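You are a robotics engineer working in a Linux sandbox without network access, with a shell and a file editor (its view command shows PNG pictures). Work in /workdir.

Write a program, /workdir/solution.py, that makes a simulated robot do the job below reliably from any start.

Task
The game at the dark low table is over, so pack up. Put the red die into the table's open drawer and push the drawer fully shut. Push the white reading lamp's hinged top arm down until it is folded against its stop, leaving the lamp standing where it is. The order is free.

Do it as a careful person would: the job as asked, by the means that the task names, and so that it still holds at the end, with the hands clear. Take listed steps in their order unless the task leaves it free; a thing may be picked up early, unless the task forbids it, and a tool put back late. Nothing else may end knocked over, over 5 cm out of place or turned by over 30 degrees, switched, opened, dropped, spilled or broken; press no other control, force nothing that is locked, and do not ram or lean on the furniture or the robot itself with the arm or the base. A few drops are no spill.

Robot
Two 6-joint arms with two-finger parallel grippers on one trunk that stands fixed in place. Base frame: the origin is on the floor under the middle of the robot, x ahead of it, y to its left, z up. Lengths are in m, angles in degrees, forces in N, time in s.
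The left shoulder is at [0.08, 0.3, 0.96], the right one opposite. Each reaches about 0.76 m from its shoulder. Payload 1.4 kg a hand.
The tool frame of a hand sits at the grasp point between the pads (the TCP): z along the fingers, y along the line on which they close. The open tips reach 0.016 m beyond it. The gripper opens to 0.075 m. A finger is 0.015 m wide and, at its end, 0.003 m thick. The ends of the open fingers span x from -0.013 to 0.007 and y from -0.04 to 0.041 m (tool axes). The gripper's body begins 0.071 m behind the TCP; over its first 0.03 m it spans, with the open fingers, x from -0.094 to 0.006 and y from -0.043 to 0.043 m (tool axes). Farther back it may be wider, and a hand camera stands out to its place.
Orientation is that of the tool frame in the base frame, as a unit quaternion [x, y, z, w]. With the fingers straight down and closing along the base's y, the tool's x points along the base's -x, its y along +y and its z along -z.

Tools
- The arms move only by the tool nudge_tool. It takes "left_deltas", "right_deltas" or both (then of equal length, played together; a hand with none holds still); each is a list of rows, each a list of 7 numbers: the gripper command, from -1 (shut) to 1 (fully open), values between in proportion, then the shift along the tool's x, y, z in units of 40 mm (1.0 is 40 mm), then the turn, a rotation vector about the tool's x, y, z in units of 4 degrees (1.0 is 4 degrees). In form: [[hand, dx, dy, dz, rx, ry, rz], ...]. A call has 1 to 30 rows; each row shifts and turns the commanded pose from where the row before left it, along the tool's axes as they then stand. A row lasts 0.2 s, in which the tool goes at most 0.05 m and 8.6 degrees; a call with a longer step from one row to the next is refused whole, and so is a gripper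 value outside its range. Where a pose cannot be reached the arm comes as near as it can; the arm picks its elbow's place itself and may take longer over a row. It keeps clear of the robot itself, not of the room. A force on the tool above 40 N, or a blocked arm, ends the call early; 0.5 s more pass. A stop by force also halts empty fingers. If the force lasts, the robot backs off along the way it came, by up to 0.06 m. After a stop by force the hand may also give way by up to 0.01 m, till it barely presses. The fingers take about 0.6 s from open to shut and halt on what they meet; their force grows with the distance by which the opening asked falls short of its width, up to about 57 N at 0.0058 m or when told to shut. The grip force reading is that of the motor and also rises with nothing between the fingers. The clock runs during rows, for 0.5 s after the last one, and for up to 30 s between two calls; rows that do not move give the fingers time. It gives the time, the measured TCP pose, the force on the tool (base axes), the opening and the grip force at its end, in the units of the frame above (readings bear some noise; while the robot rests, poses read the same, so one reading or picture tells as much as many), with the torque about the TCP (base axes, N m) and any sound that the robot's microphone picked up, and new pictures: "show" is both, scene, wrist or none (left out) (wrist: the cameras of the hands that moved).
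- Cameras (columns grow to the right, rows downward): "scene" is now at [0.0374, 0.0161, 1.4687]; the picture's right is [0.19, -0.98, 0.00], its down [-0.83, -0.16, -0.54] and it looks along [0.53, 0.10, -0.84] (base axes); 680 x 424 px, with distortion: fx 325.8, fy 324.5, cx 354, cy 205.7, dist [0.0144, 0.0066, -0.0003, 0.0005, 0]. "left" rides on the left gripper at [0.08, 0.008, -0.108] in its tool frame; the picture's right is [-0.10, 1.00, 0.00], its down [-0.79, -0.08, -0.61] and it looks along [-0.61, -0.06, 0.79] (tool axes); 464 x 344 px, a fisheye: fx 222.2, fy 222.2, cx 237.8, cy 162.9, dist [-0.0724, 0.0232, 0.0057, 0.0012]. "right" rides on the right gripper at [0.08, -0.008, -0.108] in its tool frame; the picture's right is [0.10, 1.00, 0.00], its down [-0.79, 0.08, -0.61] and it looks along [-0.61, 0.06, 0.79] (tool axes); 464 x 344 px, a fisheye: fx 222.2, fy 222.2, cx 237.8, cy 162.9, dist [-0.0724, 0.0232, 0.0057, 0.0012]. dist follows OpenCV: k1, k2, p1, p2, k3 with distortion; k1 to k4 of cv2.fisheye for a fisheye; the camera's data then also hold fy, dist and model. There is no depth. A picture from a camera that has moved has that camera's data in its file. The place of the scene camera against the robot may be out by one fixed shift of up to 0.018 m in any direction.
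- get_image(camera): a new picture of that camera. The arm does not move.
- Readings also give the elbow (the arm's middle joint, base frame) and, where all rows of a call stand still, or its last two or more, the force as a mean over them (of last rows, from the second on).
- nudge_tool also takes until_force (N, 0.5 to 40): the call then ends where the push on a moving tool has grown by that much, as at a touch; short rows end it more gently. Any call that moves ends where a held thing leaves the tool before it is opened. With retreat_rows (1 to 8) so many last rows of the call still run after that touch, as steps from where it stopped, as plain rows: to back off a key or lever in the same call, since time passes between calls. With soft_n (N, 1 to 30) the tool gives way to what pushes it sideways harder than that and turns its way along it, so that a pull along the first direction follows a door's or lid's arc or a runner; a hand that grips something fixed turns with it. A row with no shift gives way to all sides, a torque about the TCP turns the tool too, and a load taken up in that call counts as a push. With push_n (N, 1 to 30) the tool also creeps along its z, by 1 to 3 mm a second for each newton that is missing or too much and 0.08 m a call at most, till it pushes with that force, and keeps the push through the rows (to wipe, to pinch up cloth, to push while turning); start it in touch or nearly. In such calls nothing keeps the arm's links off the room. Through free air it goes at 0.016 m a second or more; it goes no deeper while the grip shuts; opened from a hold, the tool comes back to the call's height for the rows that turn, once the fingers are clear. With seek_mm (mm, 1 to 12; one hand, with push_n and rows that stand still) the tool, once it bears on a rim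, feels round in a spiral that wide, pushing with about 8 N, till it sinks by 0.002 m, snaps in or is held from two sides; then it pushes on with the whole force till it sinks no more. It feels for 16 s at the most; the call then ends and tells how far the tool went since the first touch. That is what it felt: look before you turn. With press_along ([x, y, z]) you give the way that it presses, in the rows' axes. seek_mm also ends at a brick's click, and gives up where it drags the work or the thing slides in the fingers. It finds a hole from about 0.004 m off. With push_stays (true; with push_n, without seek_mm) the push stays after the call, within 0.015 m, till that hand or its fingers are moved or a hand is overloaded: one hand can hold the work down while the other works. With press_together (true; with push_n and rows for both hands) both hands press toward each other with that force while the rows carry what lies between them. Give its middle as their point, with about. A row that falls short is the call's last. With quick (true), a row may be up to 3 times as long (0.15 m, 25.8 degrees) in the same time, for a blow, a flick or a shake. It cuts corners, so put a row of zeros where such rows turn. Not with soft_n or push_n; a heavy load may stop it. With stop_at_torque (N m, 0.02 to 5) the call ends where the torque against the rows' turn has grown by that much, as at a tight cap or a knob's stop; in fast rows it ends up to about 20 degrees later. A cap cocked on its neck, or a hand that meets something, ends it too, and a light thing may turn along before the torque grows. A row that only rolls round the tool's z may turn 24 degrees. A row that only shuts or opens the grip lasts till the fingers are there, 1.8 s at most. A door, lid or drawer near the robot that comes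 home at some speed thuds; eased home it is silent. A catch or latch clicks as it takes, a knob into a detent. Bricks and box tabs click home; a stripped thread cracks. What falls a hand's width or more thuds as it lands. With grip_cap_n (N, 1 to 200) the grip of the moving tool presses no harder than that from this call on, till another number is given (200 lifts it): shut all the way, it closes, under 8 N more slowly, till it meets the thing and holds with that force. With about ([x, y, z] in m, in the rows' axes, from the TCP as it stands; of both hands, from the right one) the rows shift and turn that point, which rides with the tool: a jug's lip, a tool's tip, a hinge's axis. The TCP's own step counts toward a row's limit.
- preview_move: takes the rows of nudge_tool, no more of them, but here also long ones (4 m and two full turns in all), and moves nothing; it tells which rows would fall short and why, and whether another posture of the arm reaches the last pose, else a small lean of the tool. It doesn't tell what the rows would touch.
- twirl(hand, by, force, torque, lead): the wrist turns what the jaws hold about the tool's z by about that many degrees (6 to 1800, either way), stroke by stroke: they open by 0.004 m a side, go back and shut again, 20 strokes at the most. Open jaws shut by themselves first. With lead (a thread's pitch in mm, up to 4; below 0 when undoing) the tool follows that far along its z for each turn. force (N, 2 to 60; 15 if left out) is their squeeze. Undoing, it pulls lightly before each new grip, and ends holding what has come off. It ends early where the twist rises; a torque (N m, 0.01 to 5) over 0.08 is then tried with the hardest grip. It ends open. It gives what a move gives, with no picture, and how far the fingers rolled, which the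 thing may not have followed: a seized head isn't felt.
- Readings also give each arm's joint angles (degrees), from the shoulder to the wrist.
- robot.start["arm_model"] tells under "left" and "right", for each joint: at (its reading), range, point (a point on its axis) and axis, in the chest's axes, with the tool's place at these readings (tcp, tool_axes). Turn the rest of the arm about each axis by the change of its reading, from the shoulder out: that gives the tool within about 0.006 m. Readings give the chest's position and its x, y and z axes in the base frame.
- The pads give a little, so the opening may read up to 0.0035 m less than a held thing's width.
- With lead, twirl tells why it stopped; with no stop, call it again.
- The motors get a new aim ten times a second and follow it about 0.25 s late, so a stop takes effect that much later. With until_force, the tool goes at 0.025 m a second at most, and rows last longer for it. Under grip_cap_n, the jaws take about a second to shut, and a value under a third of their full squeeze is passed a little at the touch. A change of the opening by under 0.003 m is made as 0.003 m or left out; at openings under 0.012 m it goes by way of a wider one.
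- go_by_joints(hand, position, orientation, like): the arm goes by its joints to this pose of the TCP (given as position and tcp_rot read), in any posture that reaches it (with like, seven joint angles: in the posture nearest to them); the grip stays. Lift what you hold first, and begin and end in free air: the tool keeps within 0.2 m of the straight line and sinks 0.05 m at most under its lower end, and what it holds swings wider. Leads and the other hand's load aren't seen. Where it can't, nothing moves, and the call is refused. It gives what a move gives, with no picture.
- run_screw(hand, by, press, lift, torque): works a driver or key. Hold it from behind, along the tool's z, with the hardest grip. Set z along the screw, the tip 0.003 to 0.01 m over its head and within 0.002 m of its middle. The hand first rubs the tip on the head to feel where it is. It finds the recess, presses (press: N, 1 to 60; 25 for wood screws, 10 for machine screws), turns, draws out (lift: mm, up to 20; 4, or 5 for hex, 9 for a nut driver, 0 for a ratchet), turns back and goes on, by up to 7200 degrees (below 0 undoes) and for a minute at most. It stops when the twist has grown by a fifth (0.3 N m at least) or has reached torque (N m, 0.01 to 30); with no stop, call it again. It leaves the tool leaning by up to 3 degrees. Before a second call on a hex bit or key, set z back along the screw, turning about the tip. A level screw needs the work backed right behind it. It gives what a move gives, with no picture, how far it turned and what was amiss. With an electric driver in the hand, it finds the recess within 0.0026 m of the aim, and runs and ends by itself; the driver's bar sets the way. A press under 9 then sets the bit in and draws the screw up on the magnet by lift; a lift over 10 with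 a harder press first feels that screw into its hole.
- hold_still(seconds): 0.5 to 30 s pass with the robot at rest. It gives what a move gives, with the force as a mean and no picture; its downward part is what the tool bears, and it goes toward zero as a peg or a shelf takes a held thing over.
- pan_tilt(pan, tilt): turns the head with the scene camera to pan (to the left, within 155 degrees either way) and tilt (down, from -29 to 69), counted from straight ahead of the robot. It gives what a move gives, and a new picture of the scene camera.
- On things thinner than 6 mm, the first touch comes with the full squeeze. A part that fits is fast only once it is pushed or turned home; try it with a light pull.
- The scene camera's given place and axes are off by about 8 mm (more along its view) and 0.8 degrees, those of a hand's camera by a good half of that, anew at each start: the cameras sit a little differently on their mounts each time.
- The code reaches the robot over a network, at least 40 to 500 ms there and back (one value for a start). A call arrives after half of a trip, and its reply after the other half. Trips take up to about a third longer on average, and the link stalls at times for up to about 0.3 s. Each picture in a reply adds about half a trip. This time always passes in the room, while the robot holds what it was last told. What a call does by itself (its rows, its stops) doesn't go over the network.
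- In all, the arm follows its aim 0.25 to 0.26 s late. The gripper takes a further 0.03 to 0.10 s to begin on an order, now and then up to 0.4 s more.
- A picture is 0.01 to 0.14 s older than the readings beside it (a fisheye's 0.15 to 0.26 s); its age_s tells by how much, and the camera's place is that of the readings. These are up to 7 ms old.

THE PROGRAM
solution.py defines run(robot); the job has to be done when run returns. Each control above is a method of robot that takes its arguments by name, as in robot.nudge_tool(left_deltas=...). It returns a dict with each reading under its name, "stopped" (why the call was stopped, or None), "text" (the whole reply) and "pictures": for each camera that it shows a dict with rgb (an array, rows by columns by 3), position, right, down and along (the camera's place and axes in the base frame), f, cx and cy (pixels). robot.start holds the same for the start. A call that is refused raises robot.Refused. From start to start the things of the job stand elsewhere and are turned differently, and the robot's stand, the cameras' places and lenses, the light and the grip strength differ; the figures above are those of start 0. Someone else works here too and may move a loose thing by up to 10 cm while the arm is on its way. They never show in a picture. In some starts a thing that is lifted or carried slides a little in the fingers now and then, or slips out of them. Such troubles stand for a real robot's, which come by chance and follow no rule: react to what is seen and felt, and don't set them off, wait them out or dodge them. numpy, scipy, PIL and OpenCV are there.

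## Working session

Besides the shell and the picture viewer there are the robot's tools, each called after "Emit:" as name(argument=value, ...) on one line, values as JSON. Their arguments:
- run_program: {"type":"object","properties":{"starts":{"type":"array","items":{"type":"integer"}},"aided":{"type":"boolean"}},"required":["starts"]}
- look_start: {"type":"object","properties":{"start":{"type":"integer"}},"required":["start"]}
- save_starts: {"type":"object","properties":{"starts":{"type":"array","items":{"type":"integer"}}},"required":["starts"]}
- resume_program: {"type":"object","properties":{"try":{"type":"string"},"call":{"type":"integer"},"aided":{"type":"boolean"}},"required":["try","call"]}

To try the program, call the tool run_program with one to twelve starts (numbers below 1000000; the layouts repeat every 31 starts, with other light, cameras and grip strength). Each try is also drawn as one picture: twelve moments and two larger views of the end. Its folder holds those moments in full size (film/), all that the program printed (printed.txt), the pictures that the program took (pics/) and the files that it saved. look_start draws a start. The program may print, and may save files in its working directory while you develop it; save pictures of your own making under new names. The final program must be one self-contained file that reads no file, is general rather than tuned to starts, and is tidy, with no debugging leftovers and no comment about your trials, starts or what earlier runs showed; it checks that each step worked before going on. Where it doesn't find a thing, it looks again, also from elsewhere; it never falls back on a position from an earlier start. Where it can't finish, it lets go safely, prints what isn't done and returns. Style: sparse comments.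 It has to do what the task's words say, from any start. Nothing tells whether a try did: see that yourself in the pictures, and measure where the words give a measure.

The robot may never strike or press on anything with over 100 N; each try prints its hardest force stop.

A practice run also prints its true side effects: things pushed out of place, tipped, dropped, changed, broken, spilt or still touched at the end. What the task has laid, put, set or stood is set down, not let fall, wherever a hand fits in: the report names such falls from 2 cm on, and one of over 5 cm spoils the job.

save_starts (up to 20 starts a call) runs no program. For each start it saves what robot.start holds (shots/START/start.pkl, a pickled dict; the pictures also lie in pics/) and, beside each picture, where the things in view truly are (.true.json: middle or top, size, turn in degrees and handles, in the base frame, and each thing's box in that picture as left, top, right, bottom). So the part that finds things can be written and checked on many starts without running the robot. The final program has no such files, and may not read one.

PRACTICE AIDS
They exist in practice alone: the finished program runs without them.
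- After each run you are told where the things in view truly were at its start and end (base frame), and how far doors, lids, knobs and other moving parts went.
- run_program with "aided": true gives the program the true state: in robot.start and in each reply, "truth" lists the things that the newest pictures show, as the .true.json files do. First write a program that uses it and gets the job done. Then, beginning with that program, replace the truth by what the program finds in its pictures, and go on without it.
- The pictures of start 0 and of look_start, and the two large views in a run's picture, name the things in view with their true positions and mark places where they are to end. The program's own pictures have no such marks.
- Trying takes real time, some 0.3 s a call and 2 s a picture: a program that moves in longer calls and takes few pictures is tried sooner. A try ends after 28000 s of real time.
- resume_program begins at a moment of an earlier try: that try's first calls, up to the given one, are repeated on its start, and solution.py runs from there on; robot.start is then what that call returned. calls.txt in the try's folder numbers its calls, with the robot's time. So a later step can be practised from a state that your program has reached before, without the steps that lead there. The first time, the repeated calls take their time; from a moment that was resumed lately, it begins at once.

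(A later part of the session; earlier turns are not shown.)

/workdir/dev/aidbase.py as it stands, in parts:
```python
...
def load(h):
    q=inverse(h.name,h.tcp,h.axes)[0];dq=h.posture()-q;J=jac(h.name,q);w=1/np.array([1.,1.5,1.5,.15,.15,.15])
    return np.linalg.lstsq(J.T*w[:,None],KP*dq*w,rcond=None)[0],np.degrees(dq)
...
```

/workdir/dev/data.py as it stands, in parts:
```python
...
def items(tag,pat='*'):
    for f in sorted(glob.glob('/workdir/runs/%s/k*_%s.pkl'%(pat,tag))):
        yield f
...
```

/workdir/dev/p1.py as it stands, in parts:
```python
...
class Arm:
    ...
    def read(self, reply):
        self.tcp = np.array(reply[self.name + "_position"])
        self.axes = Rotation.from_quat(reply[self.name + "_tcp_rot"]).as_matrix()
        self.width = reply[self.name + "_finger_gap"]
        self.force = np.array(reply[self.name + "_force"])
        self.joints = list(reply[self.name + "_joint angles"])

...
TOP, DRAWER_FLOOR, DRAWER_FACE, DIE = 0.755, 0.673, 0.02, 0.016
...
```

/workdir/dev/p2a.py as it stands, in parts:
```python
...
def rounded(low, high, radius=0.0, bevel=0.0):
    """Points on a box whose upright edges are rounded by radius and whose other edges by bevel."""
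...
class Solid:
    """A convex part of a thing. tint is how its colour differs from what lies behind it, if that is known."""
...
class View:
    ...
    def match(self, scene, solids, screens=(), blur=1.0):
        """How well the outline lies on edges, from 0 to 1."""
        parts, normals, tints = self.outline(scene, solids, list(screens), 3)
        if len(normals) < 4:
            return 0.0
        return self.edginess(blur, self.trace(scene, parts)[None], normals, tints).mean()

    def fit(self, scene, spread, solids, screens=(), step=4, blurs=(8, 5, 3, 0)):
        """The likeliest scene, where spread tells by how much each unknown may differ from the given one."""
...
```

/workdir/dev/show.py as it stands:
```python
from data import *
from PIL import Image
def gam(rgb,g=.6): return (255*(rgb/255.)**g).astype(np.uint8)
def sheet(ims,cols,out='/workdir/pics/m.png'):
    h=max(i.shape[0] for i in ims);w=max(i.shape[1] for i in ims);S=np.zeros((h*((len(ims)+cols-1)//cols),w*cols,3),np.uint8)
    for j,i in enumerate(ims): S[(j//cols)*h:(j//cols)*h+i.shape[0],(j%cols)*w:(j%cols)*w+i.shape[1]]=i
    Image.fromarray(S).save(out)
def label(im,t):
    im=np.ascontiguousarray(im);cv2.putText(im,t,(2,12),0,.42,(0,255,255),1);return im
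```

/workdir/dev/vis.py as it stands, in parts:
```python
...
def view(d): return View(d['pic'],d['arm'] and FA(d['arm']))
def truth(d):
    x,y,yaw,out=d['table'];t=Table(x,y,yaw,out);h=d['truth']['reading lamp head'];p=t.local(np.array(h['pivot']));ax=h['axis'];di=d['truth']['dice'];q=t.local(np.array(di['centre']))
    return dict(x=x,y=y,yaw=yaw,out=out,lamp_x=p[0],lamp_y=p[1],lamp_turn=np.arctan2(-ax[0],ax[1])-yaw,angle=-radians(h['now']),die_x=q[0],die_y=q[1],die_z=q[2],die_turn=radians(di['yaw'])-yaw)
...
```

View /workdir/pics/m.png

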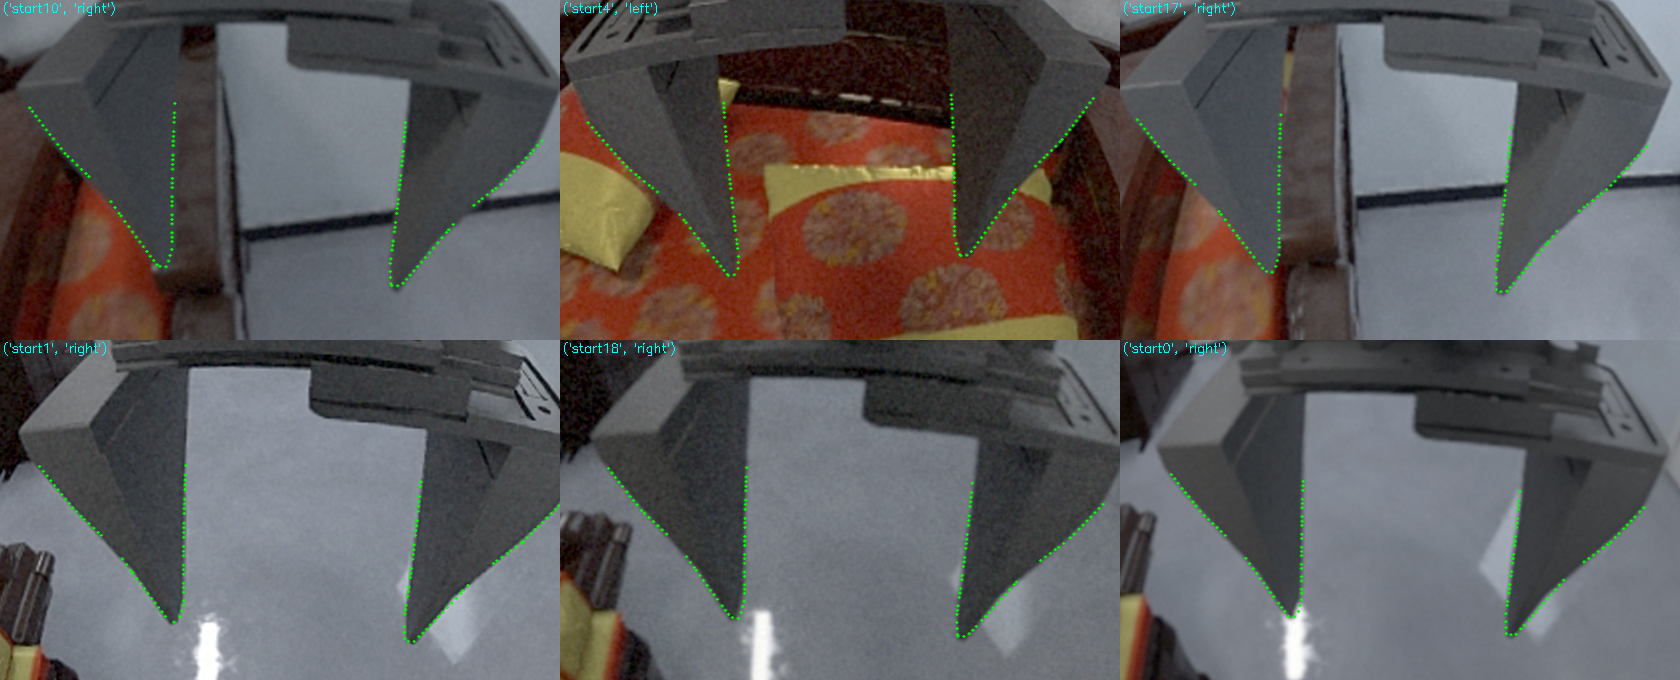

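```bash
cd /workdir/dev; cat > shapes.py <<'E'
WHITE, RED = (0.45, 0.62, 0.64), (0.9, -0.3, -0.3)
FINGER = [np.array([(.005, 0, .0154), (.005, .0033, .0154), (-.003, 0, .0154), (-.003, .001, .0154), (.005, 0, -.06),
                    (.005, .0212, -.06), (-.06, 0, -.06), (-.06, .001, -.06)]),
          np.array([(.005, 0, -.003), (.005, .0016, -.003), (0, 0, -.003), (.005, .02, -.036), (.005, .0283, -.06),
                    (.005, 0, -.06), (0, 0, -.06)])]
FINGERS = [Solid(frame, part * [1, side, 1], 3) for frame, side in (("finger", 1), ("other finger", -1))
           for part in FINGER]
PALM = [Solid("hand", rounded([-.1, -.08, -.2], [.012, .08, -.058]), 4)]
MOUNT = {"mount_x": 0.003, "mount_y": 0.003, "mount_z": 0.007}
def build(p):
    return dict(LAMP=[Solid("lamp", rounded([p['bx0'], -p['by'], p['bz0']], [p['bx1'], p['by'], p['bz']], p['br'], p['bb']), 2, WHITE),
        Solid("lamp", rounded([p['px0'], -p['py'], .77], [p['px1'], p['py'], p['pz']], .003), 2, WHITE),
        Solid("head", rounded([p['hx'], -p['hy'], p['hz0']], [0, p['hy'], p['hz1']], p['hr'], .003), 2, WHITE),
        Solid("head", rounded([-p['cr'], -p['cr'], -p['cy']], [p['cr'], p['cr'], p['cy']], p['cr'])[:, [0, 2, 1]], 2, WHITE)],
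     TABLE = [Solid("table", rounded([p['tx0'], -p['ty'], p['tz']], [p['tx1'], p['ty'], TOP]), 1)],
     DRAWER = [Solid("drawer", rounded([p['dx0'], -p['dy'], p['dz0']], [p['dx1'], p['dy'], p['dz1']]), 0),
          Solid("drawer", rounded([.01, -p['wy'], p['wz0']], [.28, p['wy'], p['wz1']]), 0)])
P=dict(bx0=-.091,bx1=.039,by=.06,bz0=.755,bz=.774,br=.022,bb=.004,px0=.009,px1=.021,py=.0135,pz=1.055,hx=-.195,hy=.018,hz0=-.006,hz1=.006,hr=.005,cr=.007,cy=.02,
 tx0=-.003,tx1=.758,ty=.235,tz=.73,dx0=0,dx1=.012,dy=.185,dz0=.66,dz1=.72,wy=.143,wz0=.665,wz1=.715)
import os,json
if os.path.exists('/workdir/dev/P.json'): P.update(json.load(open('/workdir/dev/P.json')))
globals().update(build(P))
E
cat > f4.py <<'E'
from vis import *
exec(open('shapes.py').read())
R={}
for tag in ['rest','wlamp','wdrawer']:
  for f in items(tag,'01[89]*'):
    d=get(f);v=view(d);s=v.fit({},MOUNT,FINGERS,PALM,3,(5,3,0));R.setdefault((f.split('/')[-2][4:],d['arm'][0][0]),[]).append('%s %s %.2f'%(tag[:2],(np.array(list(s.values()))*1000).round(1),v.match(s,FINGERS,PALM)))
for k in sorted(R):
    if len(R[k])>1: print(k,' | '.join(R[k]))
E
python3 f4.py
```

```text
('start1', 'l') re [-1.1 -5.9  3.1] 0.71 | wd [-1.2 -6.   3.7] 0.61
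('start1', 'r') re [-3.8 -2.7 -2. ] 0.78 | wl [-4.2 -2.9 -1.9] 0.73
('start10', 'l') re [4.2 2.6 1.9] 0.74 | wl [2.4 3.5 2.9] 0.75
('start10', 'r') re [0.3 0.9 1.7] 0.59 | wd [0.4 1.4 1.3] 0.62
('start14', 'r') re [-2.4 -2.  -0.4] 0.69 | wl [-2.3 -1.3 -0.1] 0.63 | wd [-2.6 -0.9 -0.9] 0.68
('start15', 'r') re [ 3.7 -4.2  4.6] 0.65 | wl [ 3.8 -4.   4.4] 0.67 | wd [ 3.9 -3.8  4.5] 0.64
('start17', 'l') re [-5.7  0.9 -4.3] 0.68 | wl [-6.2 -0.4 -4.8] 0.68 | wd [-6.7  0.1 -4.9] 0.63
('start18', 'r') re [-2.8 -2.   4.1] 0.79 | wl [-3.3 -1.8  4.7] 0.73 | wd [-3.3 -1.5  3.9] 0.65
('start19', 'r') re [-2.5  0.2 -0.7] 0.78 | wl [-2.   0.6  0. ] 0.76 | wd [-1.9  1.  -0.1] 0.65
('start2', 'r') re [-4.7 -0.7 -5.1] 0.74 | wl [-4.2 -0.7 -5.2] 0.74 | wd [-4.4 -0.7 -5.6] 0.65
('start21', 'l') re [-1.2 -1.4 -0.4] 0.74 | wl [-0.2 -1.4 -0.7] 0.71
('start21', 'r') re [ 6.1 -5.4  2.7] 0.69 | wd [ 6.3 -5.2  3.1] 0.65
('start22', 'r') re [1.8 2.8 9. ] 0.70 | wl [1.6 2.  9.1] 0.69 | wd [1.9 2.1 8.5] 0.62
('start26', 'r') re [-1.8 -1.3  1.5] 0.71 | wl [-1.5 -1.3  2.1] 0.69 | wd [-1.8 -1.5  2.4] 0.69
('start27', 'r') re [ 1.   1.4 -1.6] 0.66 | wl [ 0.8  1.7 -1.4] 0.66 | wd [ 0.7  1.5 -1.7] 0.66 | wd [ 1.2  2.  -1.8] 0.67
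('start28', 'l') re [ 2.  -1.5 -6.4] 0.75 | wl [ 1.  -0.6 -5.1] 0.71
('start28', 'r') re [-3.4  0.6  6.7] 0.66 | wd [-3.1  1.   6.2] 0.65
('start38', 'l') re [-2.4 -0.4  2.9] 0.67 | wd [-2.6 -0.   2.3] 0.65
('start38', 'r') re [-0.8  0.1 10.1] 0.78 | wl [-1.3  0.2 10.1] 0.72
('start4', 'r') re [-7.4  0.2  0.3] 0.78 | wl [-7.3  0.   0.2] 0.77 | wd [-7.6 -0.1 -0.2] 0.69
('start57', 'r') re [ 0.9  1.1 -3.2] 0.70 | wl [ 0.9  0.9 -2.3] 0.67 | wd [ 1.   1.4 -2.8] 0.69
('start6', 'r') re [ 3.9  0.9 -7.9] 0.66 | wl [ 3.6  1.1 -7.8] 0.62 | wd [ 3.9  1.5 -8. ] 0.62
('start70', 'r') re [ -2.   -3.8 -12.7] 0.64 | wl [ -1.6  -3.8 -11.8] 0.65 | wd [ -1.8  -3.5 -12.6] 0.65 | wd [ -1.7  -3.2 -12.4] 0.66
```

```bash
cd /workdir/dev; cat >> vis.py <<'E'
_M={}
def mount(f,d):
    if not d['arm']: return {}
    run=f.split('/')[-2];key=(run,d['arm'][0])
    if key not in _M:
        for g in items('rest',run):
            e=get(g)
            if e['arm'][0]==key[1]: _M[key]=view(e).fit({},MOUNT,FINGERS,PALM,3,(5,3,0))
    return _M[key]
exec(open('/workdir/dev/shapes.py').read())
def fmt(s,T,keys=None): return ' '.join('%s %.1f'%(k,(s[k]-T.get(k,0))*(57.3 if k[:4] in('sway','yaw','angl') or 'turn' in k else 1000)) for k in (keys or s) if s[k]!=T.get(k,0))
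E
cat > f5.py <<'E'
from vis import *
cv2.setNumThreads(1)
D=[]
for tag,stp in [('wlamp',1),('wdrawer',2),('lamp',3)]:
  for f in list(items(tag,'01[89]*'))[::stp]:
    d=get(f);v=view(d);T={**truth(d),**mount(f,d)};D.append([tag,v,T,T,d['name']])
HAND=FINGERS+PALM
W=dict(x=.01,y=.01,z=.01,sway_x=.06,sway_y=.06,sway_z=.06);S=dict(x=.02,y=.02,z=.015,yaw=.02,sway_x=.015,sway_y=.015)
def refit(first):
    B=build(P);A=B['LAMP']+B['TABLE']+B['DRAWER']
    for e in D:
        tag,v,T,s,n=e;sp=dict(S if tag=='lamp' else W);sp.update(lamp_x=.0005,lamp_y=.0005,lamp_turn=.008)
        e[3]=v.fit(T if first else s,sp,A,HAND if v.gap else [],4,(8,5,3,0) if first else (0,))
def tot(p,grp):
    B=build(p);scr=B['LAMP'] if grp=='TABLE' else B['LAMP']+B['TABLE'] if grp=='DRAWER' else []
    return np.mean([v.match(s,B[grp],scr+(HAND if v.gap else []),1.4) for tag,v,T,s,n in D if not(grp=='DRAWER' and tag=='wlamp')])
for it in range(4):
    refit(it==0)
    for n in P:
        if n in('by','ty','bz0'): continue
        g='TABLE' if n[0]=='t' else 'DRAWER' if n[0] in'dw' else 'LAMP';st=(.002 if it<2 else .001)*(2 if n in('br','hr') else 1)
        y=[tot({**P,n:P[n]+x*st},g) for x in(-1,0,1)];c=y[0]+y[2]-2*y[1]
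        P[n]=round(P[n]+st*(float(np.clip((y[0]-y[2])/(2*c),-1.5,1.5)) if c<0 else (np.argmax(y)-1)),4)
    print(it,[tot(P,g).round(3) for g in('LAMP','TABLE','DRAWER')],flush=True)
print({k:float(x) for k,x in P.items()});json.dump(P,open('P.json','w'))
refit(True);B=build(P);ims=[]
for tag,v,T,s,n in D:
    if tag=='wlamp': print(n[4:-11],fmt(s,T,list(W)),'%.2f'%v.match(s,B['LAMP'],HAND))
E
time python3 f5.py | sed 's/np.float64//g'
```

```text
0 [(0.707), (0.637), (0.616)]
1 [(0.722), (0.639), (0.618)]
2 [(0.726), (0.64), (0.619)]
3 [(0.729), (0.64), (0.623)]
{'bx0': -0.0851, 'bx1': 0.0407, 'by': 0.06, 'bz0': 0.755, 'bz': 0.7755, 'br': 0.0179, 'bb': 0.0048, 'px0': 0.0107, 'px1': 0.0146, 'py': 0.0117, 'pz': 1.0485, 'hx': -0.1985, 'hy': 0.0173, 'hz0': -0.0051, 'hz1': 0.0053, 'hr': 0.006, 'cr': 0.0066, 'cy': 0.0164, 'tx0': -0.0035, 'tx1': 0.756, 'ty': 0.235, 'tz': 0.7297, 'dx0': -0.0009, 'dx1': 0.0106, 'dy': 0.1839, 'dz0': 0.6609, 'dz1': 0.7214, 'wy': 0.1441, 'wz0': 0.663, 'wz1': 0.7156}
start10 x 4.6 y 3.5 z -6.5 sway_x 2.8 sway_y 0.5 sway_z -0.2 0.77
start15 x 0.4 y -1.3 z -2.3 sway_x -0.4 sway_y 1.1 sway_z 0.4 0.75
start21 x 0.6 y -2.9 z 2.3 sway_x -1.5 sway_y 0.3 sway_z 0.3 0.75
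start26 x -0.9 y 2.3 z -0.7 sway_x 2.8 sway_y -0.5 sway_z -3.7 0.82
start27 x -1.4 y 1.7 z -0.8 sway_x 0.4 sway_y 0.6 sway_z -0.1 0.74
start6 x 1.2 y 0.8 z -2.2 sway_x 1.7 sway_y 0.4 sway_z -1.8 0.78
start1 x -1.1 y 0.9 z -2.6 sway_x -1.1 sway_y 0.4 sway_z -2.6 0.78
start14 x 1.8 y 1.0 z -2.7 sway_x 2.3 sway_y 0.9 sway_z -1.7 0.76
start17 x 0.8 y 4.9 z -2.9 sway_x 0.4 sway_y 0.6 sway_z 0.1 0.78
start18 x 1.4 y 2.6 z -3.2 sway_x -0.2 sway_y 0.5 sway_z -1.7 0.76
start19 x -1.7 y -2.6 z 1.3 sway_x 2.4 sway_y -0.3 sway_z -0.9 0.65
start2 x -1.9 y -1.7 z -0.3 sway_x -1.0 sway_y -1.0 sway_z 2.7 0.69
start22 x 0.8 y -2.0 z -6.9 sway_x -0.6 sway_y 0.9 sway_z 1.0 0.69
start28 x -1.5 y -5.8 z 5.1 sway_x -2.7 sway_y 0.8 sway_z 0.2 0.76
start38 x -1.1 y 5.0 z 6.7 sway_x 1.4 sway_y -3.1 sway_z 0.7 0.75
start4 x -3.3 y -1.0 z -0.8 sway_x 2.8 sway_y 1.8 sway_z -1.8 0.77
start57 x -1.1 y 1.9 z -0.6 sway_x 2.6 sway_y -0.4 sway_z -3.6 0.83
start70 x 1.1 y -0.3 z -6.1 sway_x -0.8 sway_y 2.6 sway_z 1.1 0.80
real	1m19.743s
user	2m1.520s
sys	0m2.469s
```

```bash
cd /workdir/dev && ls -la && cat p1.py
```

```text
total 236
drwxr-xr-x 2 agent agent  4096 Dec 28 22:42 .
drwxr-xr-x 7 agent agent  4096 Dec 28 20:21 ..
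-rw-r--r-- 1 agent agent   433 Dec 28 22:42 P.json
-rw-r--r-- 1 agent agent  8003 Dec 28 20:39 aid1.py
-rw-r--r-- 1 agent agent  2343 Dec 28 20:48 aid2.py
-rw-r--r-- 1 agent agent   985 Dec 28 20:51 aid3.py
-rw-r--r-- 1 agent agent   974 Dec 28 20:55 aid4.py
-rw-r--r-- 1 agent agent  1640 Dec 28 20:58 aid5.py
-rw-r--r-- 1 agent agent  1787 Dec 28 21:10 aid6.py
-rw-r--r-- 1 agent agent  2295 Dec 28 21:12 aid7.py
-rw-r--r-- 1 agent agent   733 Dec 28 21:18 aid8.py
-rw-r--r-- 1 agent agent  4926 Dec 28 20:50 aidbase.py
-rw-r--r-- 1 agent agent  3168 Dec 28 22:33 aideyes.py
-rw-r--r-- 1 agent agent   908 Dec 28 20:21 arm0.py
-rw-r--r-- 1 agent agent   918 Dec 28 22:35 c1.py
-rw-r--r-- 1 agent agent   494 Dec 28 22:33 data.py
-rw-r--r-- 1 agent agent   460 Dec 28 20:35 ds.py
-rw-r--r-- 1 agent agent   858 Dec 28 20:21 e1.py
-rw-r--r-- 1 agent agent   597 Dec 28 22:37 f1.py
-rw-r--r-- 1 agent agent   868 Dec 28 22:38 f2.py
-rw-r--r-- 1 agent agent  1684 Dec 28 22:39 f3.py
-rw-r--r-- 1 agent agent   409 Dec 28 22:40 f4.py
-rw-r--r-- 1 agent agent  1589 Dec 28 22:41 f5.py
-rw-r--r-- 1 agent agent  3005 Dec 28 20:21 lib0.py
-rw-r--r-- 1 agent agent   631 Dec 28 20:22 mont.py
-rw-r--r-- 1 agent agent 15004 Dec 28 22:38 p1.py
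-rw-r--r-- 1 agent agent 10680 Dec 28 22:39 p2a.py
-rw-r--r-- 1 agent agent  7705 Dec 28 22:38 p3.py
-rw-r--r-- 1 agent agent  8851 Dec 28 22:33 p4.py
-rw-r--r-- 1 agent agent   377 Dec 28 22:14 peek.py
-rw-r--r-- 1 agent agent  6499 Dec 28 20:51 plan.py
-rw-r--r-- 1 agent agent  1880 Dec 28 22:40 shapes.py
-rw-r--r-- 1 agent agent   518 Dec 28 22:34 show.py
-rw-r--r-- 1 agent agent   472 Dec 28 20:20 t1.py
-rw-r--r-- 1 agent agent   915 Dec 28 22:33 t10.py
-rw-r--r-- 1 agent agent   927 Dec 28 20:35 t2.py
-rw-r--r-- 1 agent agent  1315 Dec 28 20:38 t3.py
-rw-r--r-- 1 agent agent   587 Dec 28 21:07 t4.py
-rw-r--r-- 1 agent agent   604 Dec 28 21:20 t5.py
-rw-r--r-- 1 agent agent  1235 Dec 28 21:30 t6.py
-rw-r--r-- 1 agent agent  1586 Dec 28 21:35 t7.py
-rw-r--r-- 1 agent agent   548 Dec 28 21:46 t8.py
-rw-r--r-- 1 agent agent   696 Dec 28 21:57 t9.py
-rw-r--r-- 1 agent agent  1021 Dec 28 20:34 v1.py
-rw-r--r-- 1 agent agent  1438 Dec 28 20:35 v2.py
-rw-r--r-- 1 agent agent  1866 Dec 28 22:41 vis.py
-rw-r--r-- 1 agent agent  1485 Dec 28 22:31 x1.py
"""Pack up the low table: fold the lamp, put the die into the drawer, shut the drawer."""
from collections import defaultdict

import cv2
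import numpy as np
from numpy import radians
from scipy.sparse.csgraph import dijkstra
from scipy.spatial import ConvexHull
from scipy.spatial.transform import Rotation

UP = np.array([0.0, 0.0, 1.0])


class Trouble(Exception):
    pass


def turn_z(angle):
    return Rotation.from_euler("z", angle).as_matrix()


def grid(*ranges):
    return np.stack(np.meshgrid(*ranges, indexing="ij"), -1).reshape(-1, len(ranges))


def cheapest(options):
    options = [option for option in options if np.isfinite(option[0])]
    if not options:
        raise Trouble("no arm reaches it")
    return min(options, key=lambda option: option[0])[1:]


class Box:
    def __init__(self, low, high, origin=np.zeros(3), axes=np.eye(3)):
        self.half = (np.array(high) - low) / 2
        self.centre = origin + axes @ (low + self.half)
        self.axes = axes

    def distance(self, points):
        d = abs((points - self.centre) @ self.axes) - self.half
        return np.linalg.norm(np.maximum(d, 0), axis=-1) + np.minimum(d.max(-1), 0)


# ---- The robot. A posture is (swing, upper arm's elevation, elbow, wrist pitch, wrist yaw, roll).

SIDE = {"left": 1, "right": -1}
UPPER, FORE, WRIST = 0.264, 0.2523, 0.0738
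WRIST_TO_TCP = np.array([0.0433, 0.0, 0.1667])
LOWEST = radians([-140, -22, 6, -69, -80, -112])
HIGHEST = radians([140, 170, 155, 96, 80, 112])
STIFFNESS = np.array([80.0, 80.0, 80.0, 10.0, 10.0, 10.0])
MOST_LAG = 0.089
OPENING = 0.075
TIP = np.array([0.0, 0.0, 0.014])
CAMERA = np.array([0.08, 0.0, -0.108])
TRUNK = [Box([-.2, -.41, 0], [.16, .41, .895]), Box([-.2, -.12, 0], [.1, .12, 1.55])]


def tool_axes(heading, tilt, roll=0.0):
    """Fingers leaning by tilt from straight down toward heading."""
    angles = np.stack(np.broadcast_arrays(heading, np.pi - tilt, roll), -1)
    return Rotation.from_euler("ZYZ", angles).as_matrix()


def forward(hand, q):
    """TCP, tool axes and the points (shoulder, elbow, wrist, hand's root) of postures q."""
    swing, up, bend, pitch, yaw, roll = np.atleast_2d(q).T[..., None]
    out = np.hstack([np.cos(swing), np.sin(swing), 0 * swing])
    left = np.cross(UP, out)

    def ray(angle):
        return out * np.cos(angle) + UP * np.sin(angle)

    shoulder = [0.06, 0.3 * SIDE[hand], 0.96] + 0.02 * out
    elbow = shoulder + UPPER * ray(up)
    wrist = elbow + FORE * ray(up - bend)
    ahead = ray(up - bend - pitch)
    root = wrist + WRIST * ahead
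    z = ahead * np.cos(yaw) + left * np.sin(yaw)
    under = np.cross(left, ahead)
    x = under * np.cos(roll) + np.cross(z, under) * np.sin(roll)
    axes = np.stack([x, np.cross(z, x), z], -1)
    return root + axes @ WRIST_TO_TCP, axes, (shoulder, elbow, wrist, root)


def inverse(hand, tcp, axes):
    """Postures for tool poses; the elbow is straight where they are out of reach."""
    root = np.atleast_2d(tcp - axes @ WRIST_TO_TCP - [0.06, 0.3 * SIDE[hand], 0.96])
    axes = np.broadcast_to(axes, (len(root), 3, 3))
    swing = np.arctan2(root[:, 1], root[:, 0])
    out = np.c_[np.cos(swing), np.sin(swing), 0 * swing]
    left = np.cross(UP, out)
    z = axes[:, :, 2]
    slope = np.arctan2((z * out).sum(1), -z[:, 2]) - np.pi / 2
    a = np.hypot(root[:, 0], root[:, 1]) - 0.02 - WRIST * np.cos(slope)
    b = root[:, 2] - WRIST * np.sin(slope)
    cosine = (a * a + b * b - UPPER ** 2 - FORE ** 2) / (2 * UPPER * FORE)
    bend = np.arccos(np.clip(cosine, -1, 1))
    up = np.arctan2(b, a) + np.arctan2(FORE * np.sin(bend), UPPER + FORE * np.cos(bend))
    under = out * np.sin(slope)[:, None] - UP * np.cos(slope)[:, None]
    roll = np.arctan2(-(axes[:, :, 1] * under).sum(1), (axes[:, :, 0] * under).sum(1))
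    return np.c_[swing, up, bend, up - bend - slope, np.arcsin(np.clip((z * left).sum(1), -1, 1)), roll]


def joint_room(q):
    return np.minimum(q - LOWEST, HIGHEST - q).min(-1)


def give(hand, q, force):
    """How far the soft joints yield in postures q when the fingers push with force."""
    q = np.atleast_2d(q)
    moved = forward(hand, (q[:, None] + 1e-5 * np.eye(6)).reshape(-1, 6))[0].reshape(-1, 6, 3)
    return (moved - forward(hand, q)[0][:, None]) / 1e-5 @ force / STIFFNESS


def loaded(hand, tcp, axes, force):
    """The pose to command so that the soft arm rests at this pose while its fingers push with force."""
    q = inverse(hand, tcp, axes)
    tcps, axes, _ = forward(hand, np.clip(q + give(hand, q, force), LOWEST, HIGHEST))
    return tcps[0], axes[0]


def hand_balls(gap):
    """Balls (x, y, z, radius in the tool frame) that fill the hand, the fingers' ends first."""
    finger = [(0, .002, .012, .004), (-.004, .003, -.002, .008), (-.003, .007, -.02, .01), (-.018, .004, -.022, .01),
              (-.006, .016, -.04, .012), (-.032, .012, -.042, .014), (-.006, .027, -.058, .013),
              (-.045, .025, -.058, .016), (-.08, .028, -.066, .013)]
    balls = [(x, s * (y + gap / 2), z, r) for x, y, z, r in finger for s in (1, -1)]
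    balls += [(x, y, -.086, .018) for x in (-.008, -.044, -.08) for y in (-.03, 0, .03)]
    balls += [(-.043, 0, -.12, .032), (-.082, 0, -.118, .02), (.087, 0, -.119, .022), (.05, 0, -.125, .01),
              (.015, 0, -.13, .012)]
    return np.array(balls)


def clearance(hand, q, gap, boxes, first=0):
    """Least distance of each posture from the boxes, leaving out the balls before first."""
    tcp, axes, (shoulder, elbow, wrist, root) = forward(hand, q)
    balls = hand_balls(gap)[first:]
    links = [root, wrist] + [wrist + s * (elbow - wrist) for s in (.2, .4, .6, .8, 1)] + [(elbow + shoulder) / 2]
    centres = np.concatenate([tcp[:, None] + balls[:, :3] @ axes.transpose(0, 2, 1), np.stack(links, 1)], 1)
    radii = np.r_[balls[:, 3], .05, .05, .04, .04, .04, .045, .055, .04]
    return np.min([(b.distance(centres) - radii).min(1) for b in boxes], 0)


def workable(hand, q, gap, room=0.12):
    return (joint_room(q) > room) & (clearance(hand, q, gap, TRUNK) > 0.008)


def between(a, b, step):
    return np.linspace(a, b, int(abs(b - a).max() / step) + 2)


def route(hand, start, goal, gap, boxes, margin):
    """Postures from start to goal that keep margin from the boxes (less near the ends if these are closer)."""
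    ends = np.minimum(clearance(hand, [start, goal], gap, boxes) - 0.003, margin)
    trunk = min(clearance(hand, [start, goal], gap, TRUNK).min() - 0.003, 0.01)
    tips = forward(hand, [start, goal])[0]

    def free(q):
        near = np.linalg.norm(forward(hand, q)[0][:, None] - tips, axis=-1)
        need = np.minimum((ends + 0.15 * near).min(1), margin)
        return (clearance(hand, q, gap, boxes) > need) & (clearance(hand, q, gap, TRUNK) > trunk)

    rng = np.random.default_rng(0)
    for count in (0, 150, 500):
        nodes = start + rng.uniform(-.1, 1.1, (count, 1)) * (goal - start)
        nodes = nodes + rng.normal([0, .25, 0, 0, 0, 0], [.3, .35, .35, .35, .2, .15], (count, 6))
        nodes = np.clip(nodes, LOWEST + .1, HIGHEST - .1)
        nodes = np.vstack([start, goal, nodes[free(nodes)] if count else nodes])
        cost = np.linalg.norm((nodes[:, None] - nodes) * [1, 1, .7, .5, .4, .3], axis=-1) + 0.1
        passed = set()
        for _ in range(600):
            total, before = dijkstra(cost, indices=0, return_predecessors=True)
            if np.isinf(total[1]):
                break
            way = [1]
            while way[0] != 0:
                way.insert(0, before[way[0]])
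            for a, b in zip(way, way[1:]):
                if (a, b) not in passed and not free(between(nodes[a], nodes[b], .03)).all():
                    cost[a, b] = cost[b, a] = 0
                    break
                passed.add((a, b))
            else:
                return np.vstack([between(nodes[a], nodes[b], .08)[1:] for a, b in zip(way, way[1:])])
    raise Trouble("no free way for the arm")


class Arm:
    def __init__(self, robot, name):
        self.robot, self.name, self.gap = robot, name, OPENING
        self.read(robot.start)
        self.aim = self.tcp, self.axes

    def read(self, reply):
        self.tcp = np.array(reply[self.name + "_position"])
        self.axes = Rotation.from_quat(reply[self.name + "_tcp_rot"]).as_matrix()
        self.width = reply[self.name + "_finger_gap"]
        self.force = np.array(reply[self.name + "_force"])
        self.joints = list(reply[self.name + "_joint angles"])

    def posture(self):
        return inverse(self.name, *self.aim)[0]

    def follow(self, tcps, axes, step=0.035, **options):
        rows, (place, frame) = [], self.aim
        for tcp, next_frame in zip(tcps, axes):
            turn = Rotation.from_matrix(frame.T @ next_frame).as_rotvec()
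            n = int(max(np.linalg.norm(tcp - place) / step, np.linalg.norm(turn) / min(4 * step, 0.14))) + 1
            for _ in range(n):
                shift = frame.T @ (tcp - place) / n
                rows.append(np.r_[2 * self.gap / OPENING - 1, shift / 0.04, np.degrees(turn / n) / 4].tolist())
                frame = frame @ Rotation.from_rotvec(turn / n).as_matrix()
            place = tcp
        for i in range(0, len(rows), 30):
            reply = self.robot.nudge_tool(**{self.name + "_deltas": rows[i:i + 30]}, **options)
            self.read(reply)
            if reply["stopped"] or "out of reach" in reply["text"]:
                self.aim = self.tcp, self.axes
                raise Trouble(reply["stopped"] or "out of the arm's reach")
        self.aim = place, Rotation.from_matrix(frame).as_matrix()

    def move(self, tcp, axes=None, step=0.02):
        q = inverse(self.name, tcp, self.aim[1] if axes is None else axes)
        self.follow(*forward(self.name, np.clip(q, LOWEST, HIGHEST))[:2], step)

    def correct(self, tcp, axes, step=0.01):
        """Shift the command by what the measured pose lacks."""
        turn = Rotation.from_matrix(axes @ self.axes.T).as_rotvec()
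        self.move(self.aim[0] + tcp - self.tcp, Rotation.from_rotvec(0.5 * turn).as_matrix() @ self.aim[1], step)

    def settle(self, tcp, axes, within=0.002):
        for _ in range(5):
            if np.linalg.norm(tcp - self.tcp) < within:
                break
            self.correct(tcp, axes)

    def sink(self, tcp, axes, spare=0.02):
        """Lower the tool until it rests on something within spare of tcp, then ease the push."""
        short, slack = 0.0, 0.035
        while short < slack:
            before = self.tcp[2]
            if before < tcp[2] - spare:
                raise Trouble("nothing to rest on")
            step = np.clip(before - tcp[2] - 0.008, 0.006, 0.02)
            self.correct(np.r_[(self.tcp if short else tcp)[:2], before - step], axes)
            short += step - (before - self.tcp[2])
            if before - self.tcp[2] > 0.5 * step:
                short, slack = 0.0, 0.01 if self.tcp[2] < tcp[2] + spare else 0.035
        self.move(self.aim[0] + (short - 0.002) * UP)
        if self.tcp[2] > tcp[2] + spare:
            raise Trouble("something is in the way")

    def grip(self, gap, force=200):
        self.gap = gap
        for _ in range(2):
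            self.follow([self.aim[0]], [self.aim[1]], grip_cap_n=force)

    def travel(self, goal, boxes, margin=0.045):
        goal = np.clip(goal, LOWEST, HIGHEST)
        self.follow(*forward(self.name, route(self.name, self.posture(), goal, self.gap, boxes, margin))[:2])

    def rest_posture(self):
        swing = radians(55) * SIDE[self.name]
        place = np.array([.06, .3 * SIDE[self.name], .98]) + turn_z(swing)[:, 0] * .24
        return inverse(self.name, place, tool_axes(swing, 0))[0]

    def stow(self):
        """Draw the hand in toward the shoulder, then swing it out of the view."""
        swing = self.posture()[0]
        self.move(np.array([.06, .3 * SIDE[self.name], .93]) + turn_z(swing)[:, 0] * .2, tool_axes(swing, 0), .03)
        self.follow(*forward(self.name, between(self.posture(), self.rest_posture(), .12)[1:])[:2])
        self.restate()

    def restate(self):
        """Give the commanded pose outright, so that the rows that follow start from a known one."""
        tcp, axes = self.aim
        self.read(self.robot.go_by_joints(hand=self.name, position=tcp.tolist(), like=self.joints,
                                          orientation=Rotation.from_matrix(axes).as_quat().tolist()))

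    def picture(self):
        self.read(self.robot.hold_still(seconds=0.5))
        return self.robot.get_image(camera=self.name)["pictures"][self.name]


# ---- The things. The table's frame has its origin under the middle of the top's front edge and x into the table.

TOP, DRAWER_FLOOR, DRAWER_FACE, DIE = 0.755, 0.673, 0.02, 0.016
PIVOT, FOLDED = 1.047, radians(86)


class Table:
    def __init__(self, x, y, yaw, out):
        self.origin, self.yaw, self.out = np.array([x, y, 0.0]), yaw, out

    @property
    def axes(self):
        return turn_z(self.yaw)

    def world(self, points):
        return self.origin + points @ self.axes.T

    def local(self, points):
        return (points - self.origin) @ self.axes

    def boxes(self):
        """The table, and the bed with its cushions and rails around it."""
        spans = [([-.003, -.235, .73], [.76, .235, TOP]), ([.025, -.22, .5], [.74, .22, .73]),
                 ([-.25, -2, 0], [1, 2, .54]), ([-.2, .25, 0], [1, 2, .67]), ([-.2, -2, 0], [1, -.25, .67]),
                 ([-.22, -2, 0], [1, -.42, .8])]
        return [Box(low, high, self.origin, self.axes) for low, high in spans]

    def drawer_boxes(self):
        spans = [([0, -.185, .66], [.013, .185, .72]), ([0, -.145, .66], [.28, -.13, .715]),
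                 ([0, .13, .66], [.28, .145, .715]), ([-.03, .15, .68], [0, .17, .705]),
                 ([-.03, -.17, .68], [0, -.15, .705])]
        face = self.world(np.array([DRAWER_FACE - self.out, 0, 0]))
        return [Box(low, high, face, self.axes) for low, high in spans]


class Lamp:
    """Stands in the table's frame; its own x runs from the level head's end to the hinge."""

    def __init__(self, table, x, y, turn, angle):
        self.table, self.place, self.turn, self.angle = table, np.array([x, y, PIVOT]), turn, angle

    @property
    def pivot(self):
        return self.table.world(self.place)

    @property
    def yaw(self):
        return self.table.yaw + self.turn

    def on_head(self, radius, angle):
        return self.pivot - radius * turn_z(self.yaw) @ [np.cos(angle), 0, np.sin(angle)]

    def angle_of(self, point):
        x, _, z = (self.pivot - point) @ turn_z(self.yaw)
        return np.arctan2(z, x)

    def boxes(self):
        axes = turn_z(self.yaw)
        head = axes @ Rotation.from_euler("y", -self.angle).as_matrix()
        return [Box([-.2, -.019, -.007], [.01, .019, .007], self.pivot, head),
                Box([.005, -.015, -.29], [.025, .015, .01], self.pivot, axes),
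                Box([-.092, -.06, -.292], [.038, .06, -.27], self.pivot, axes)]
```

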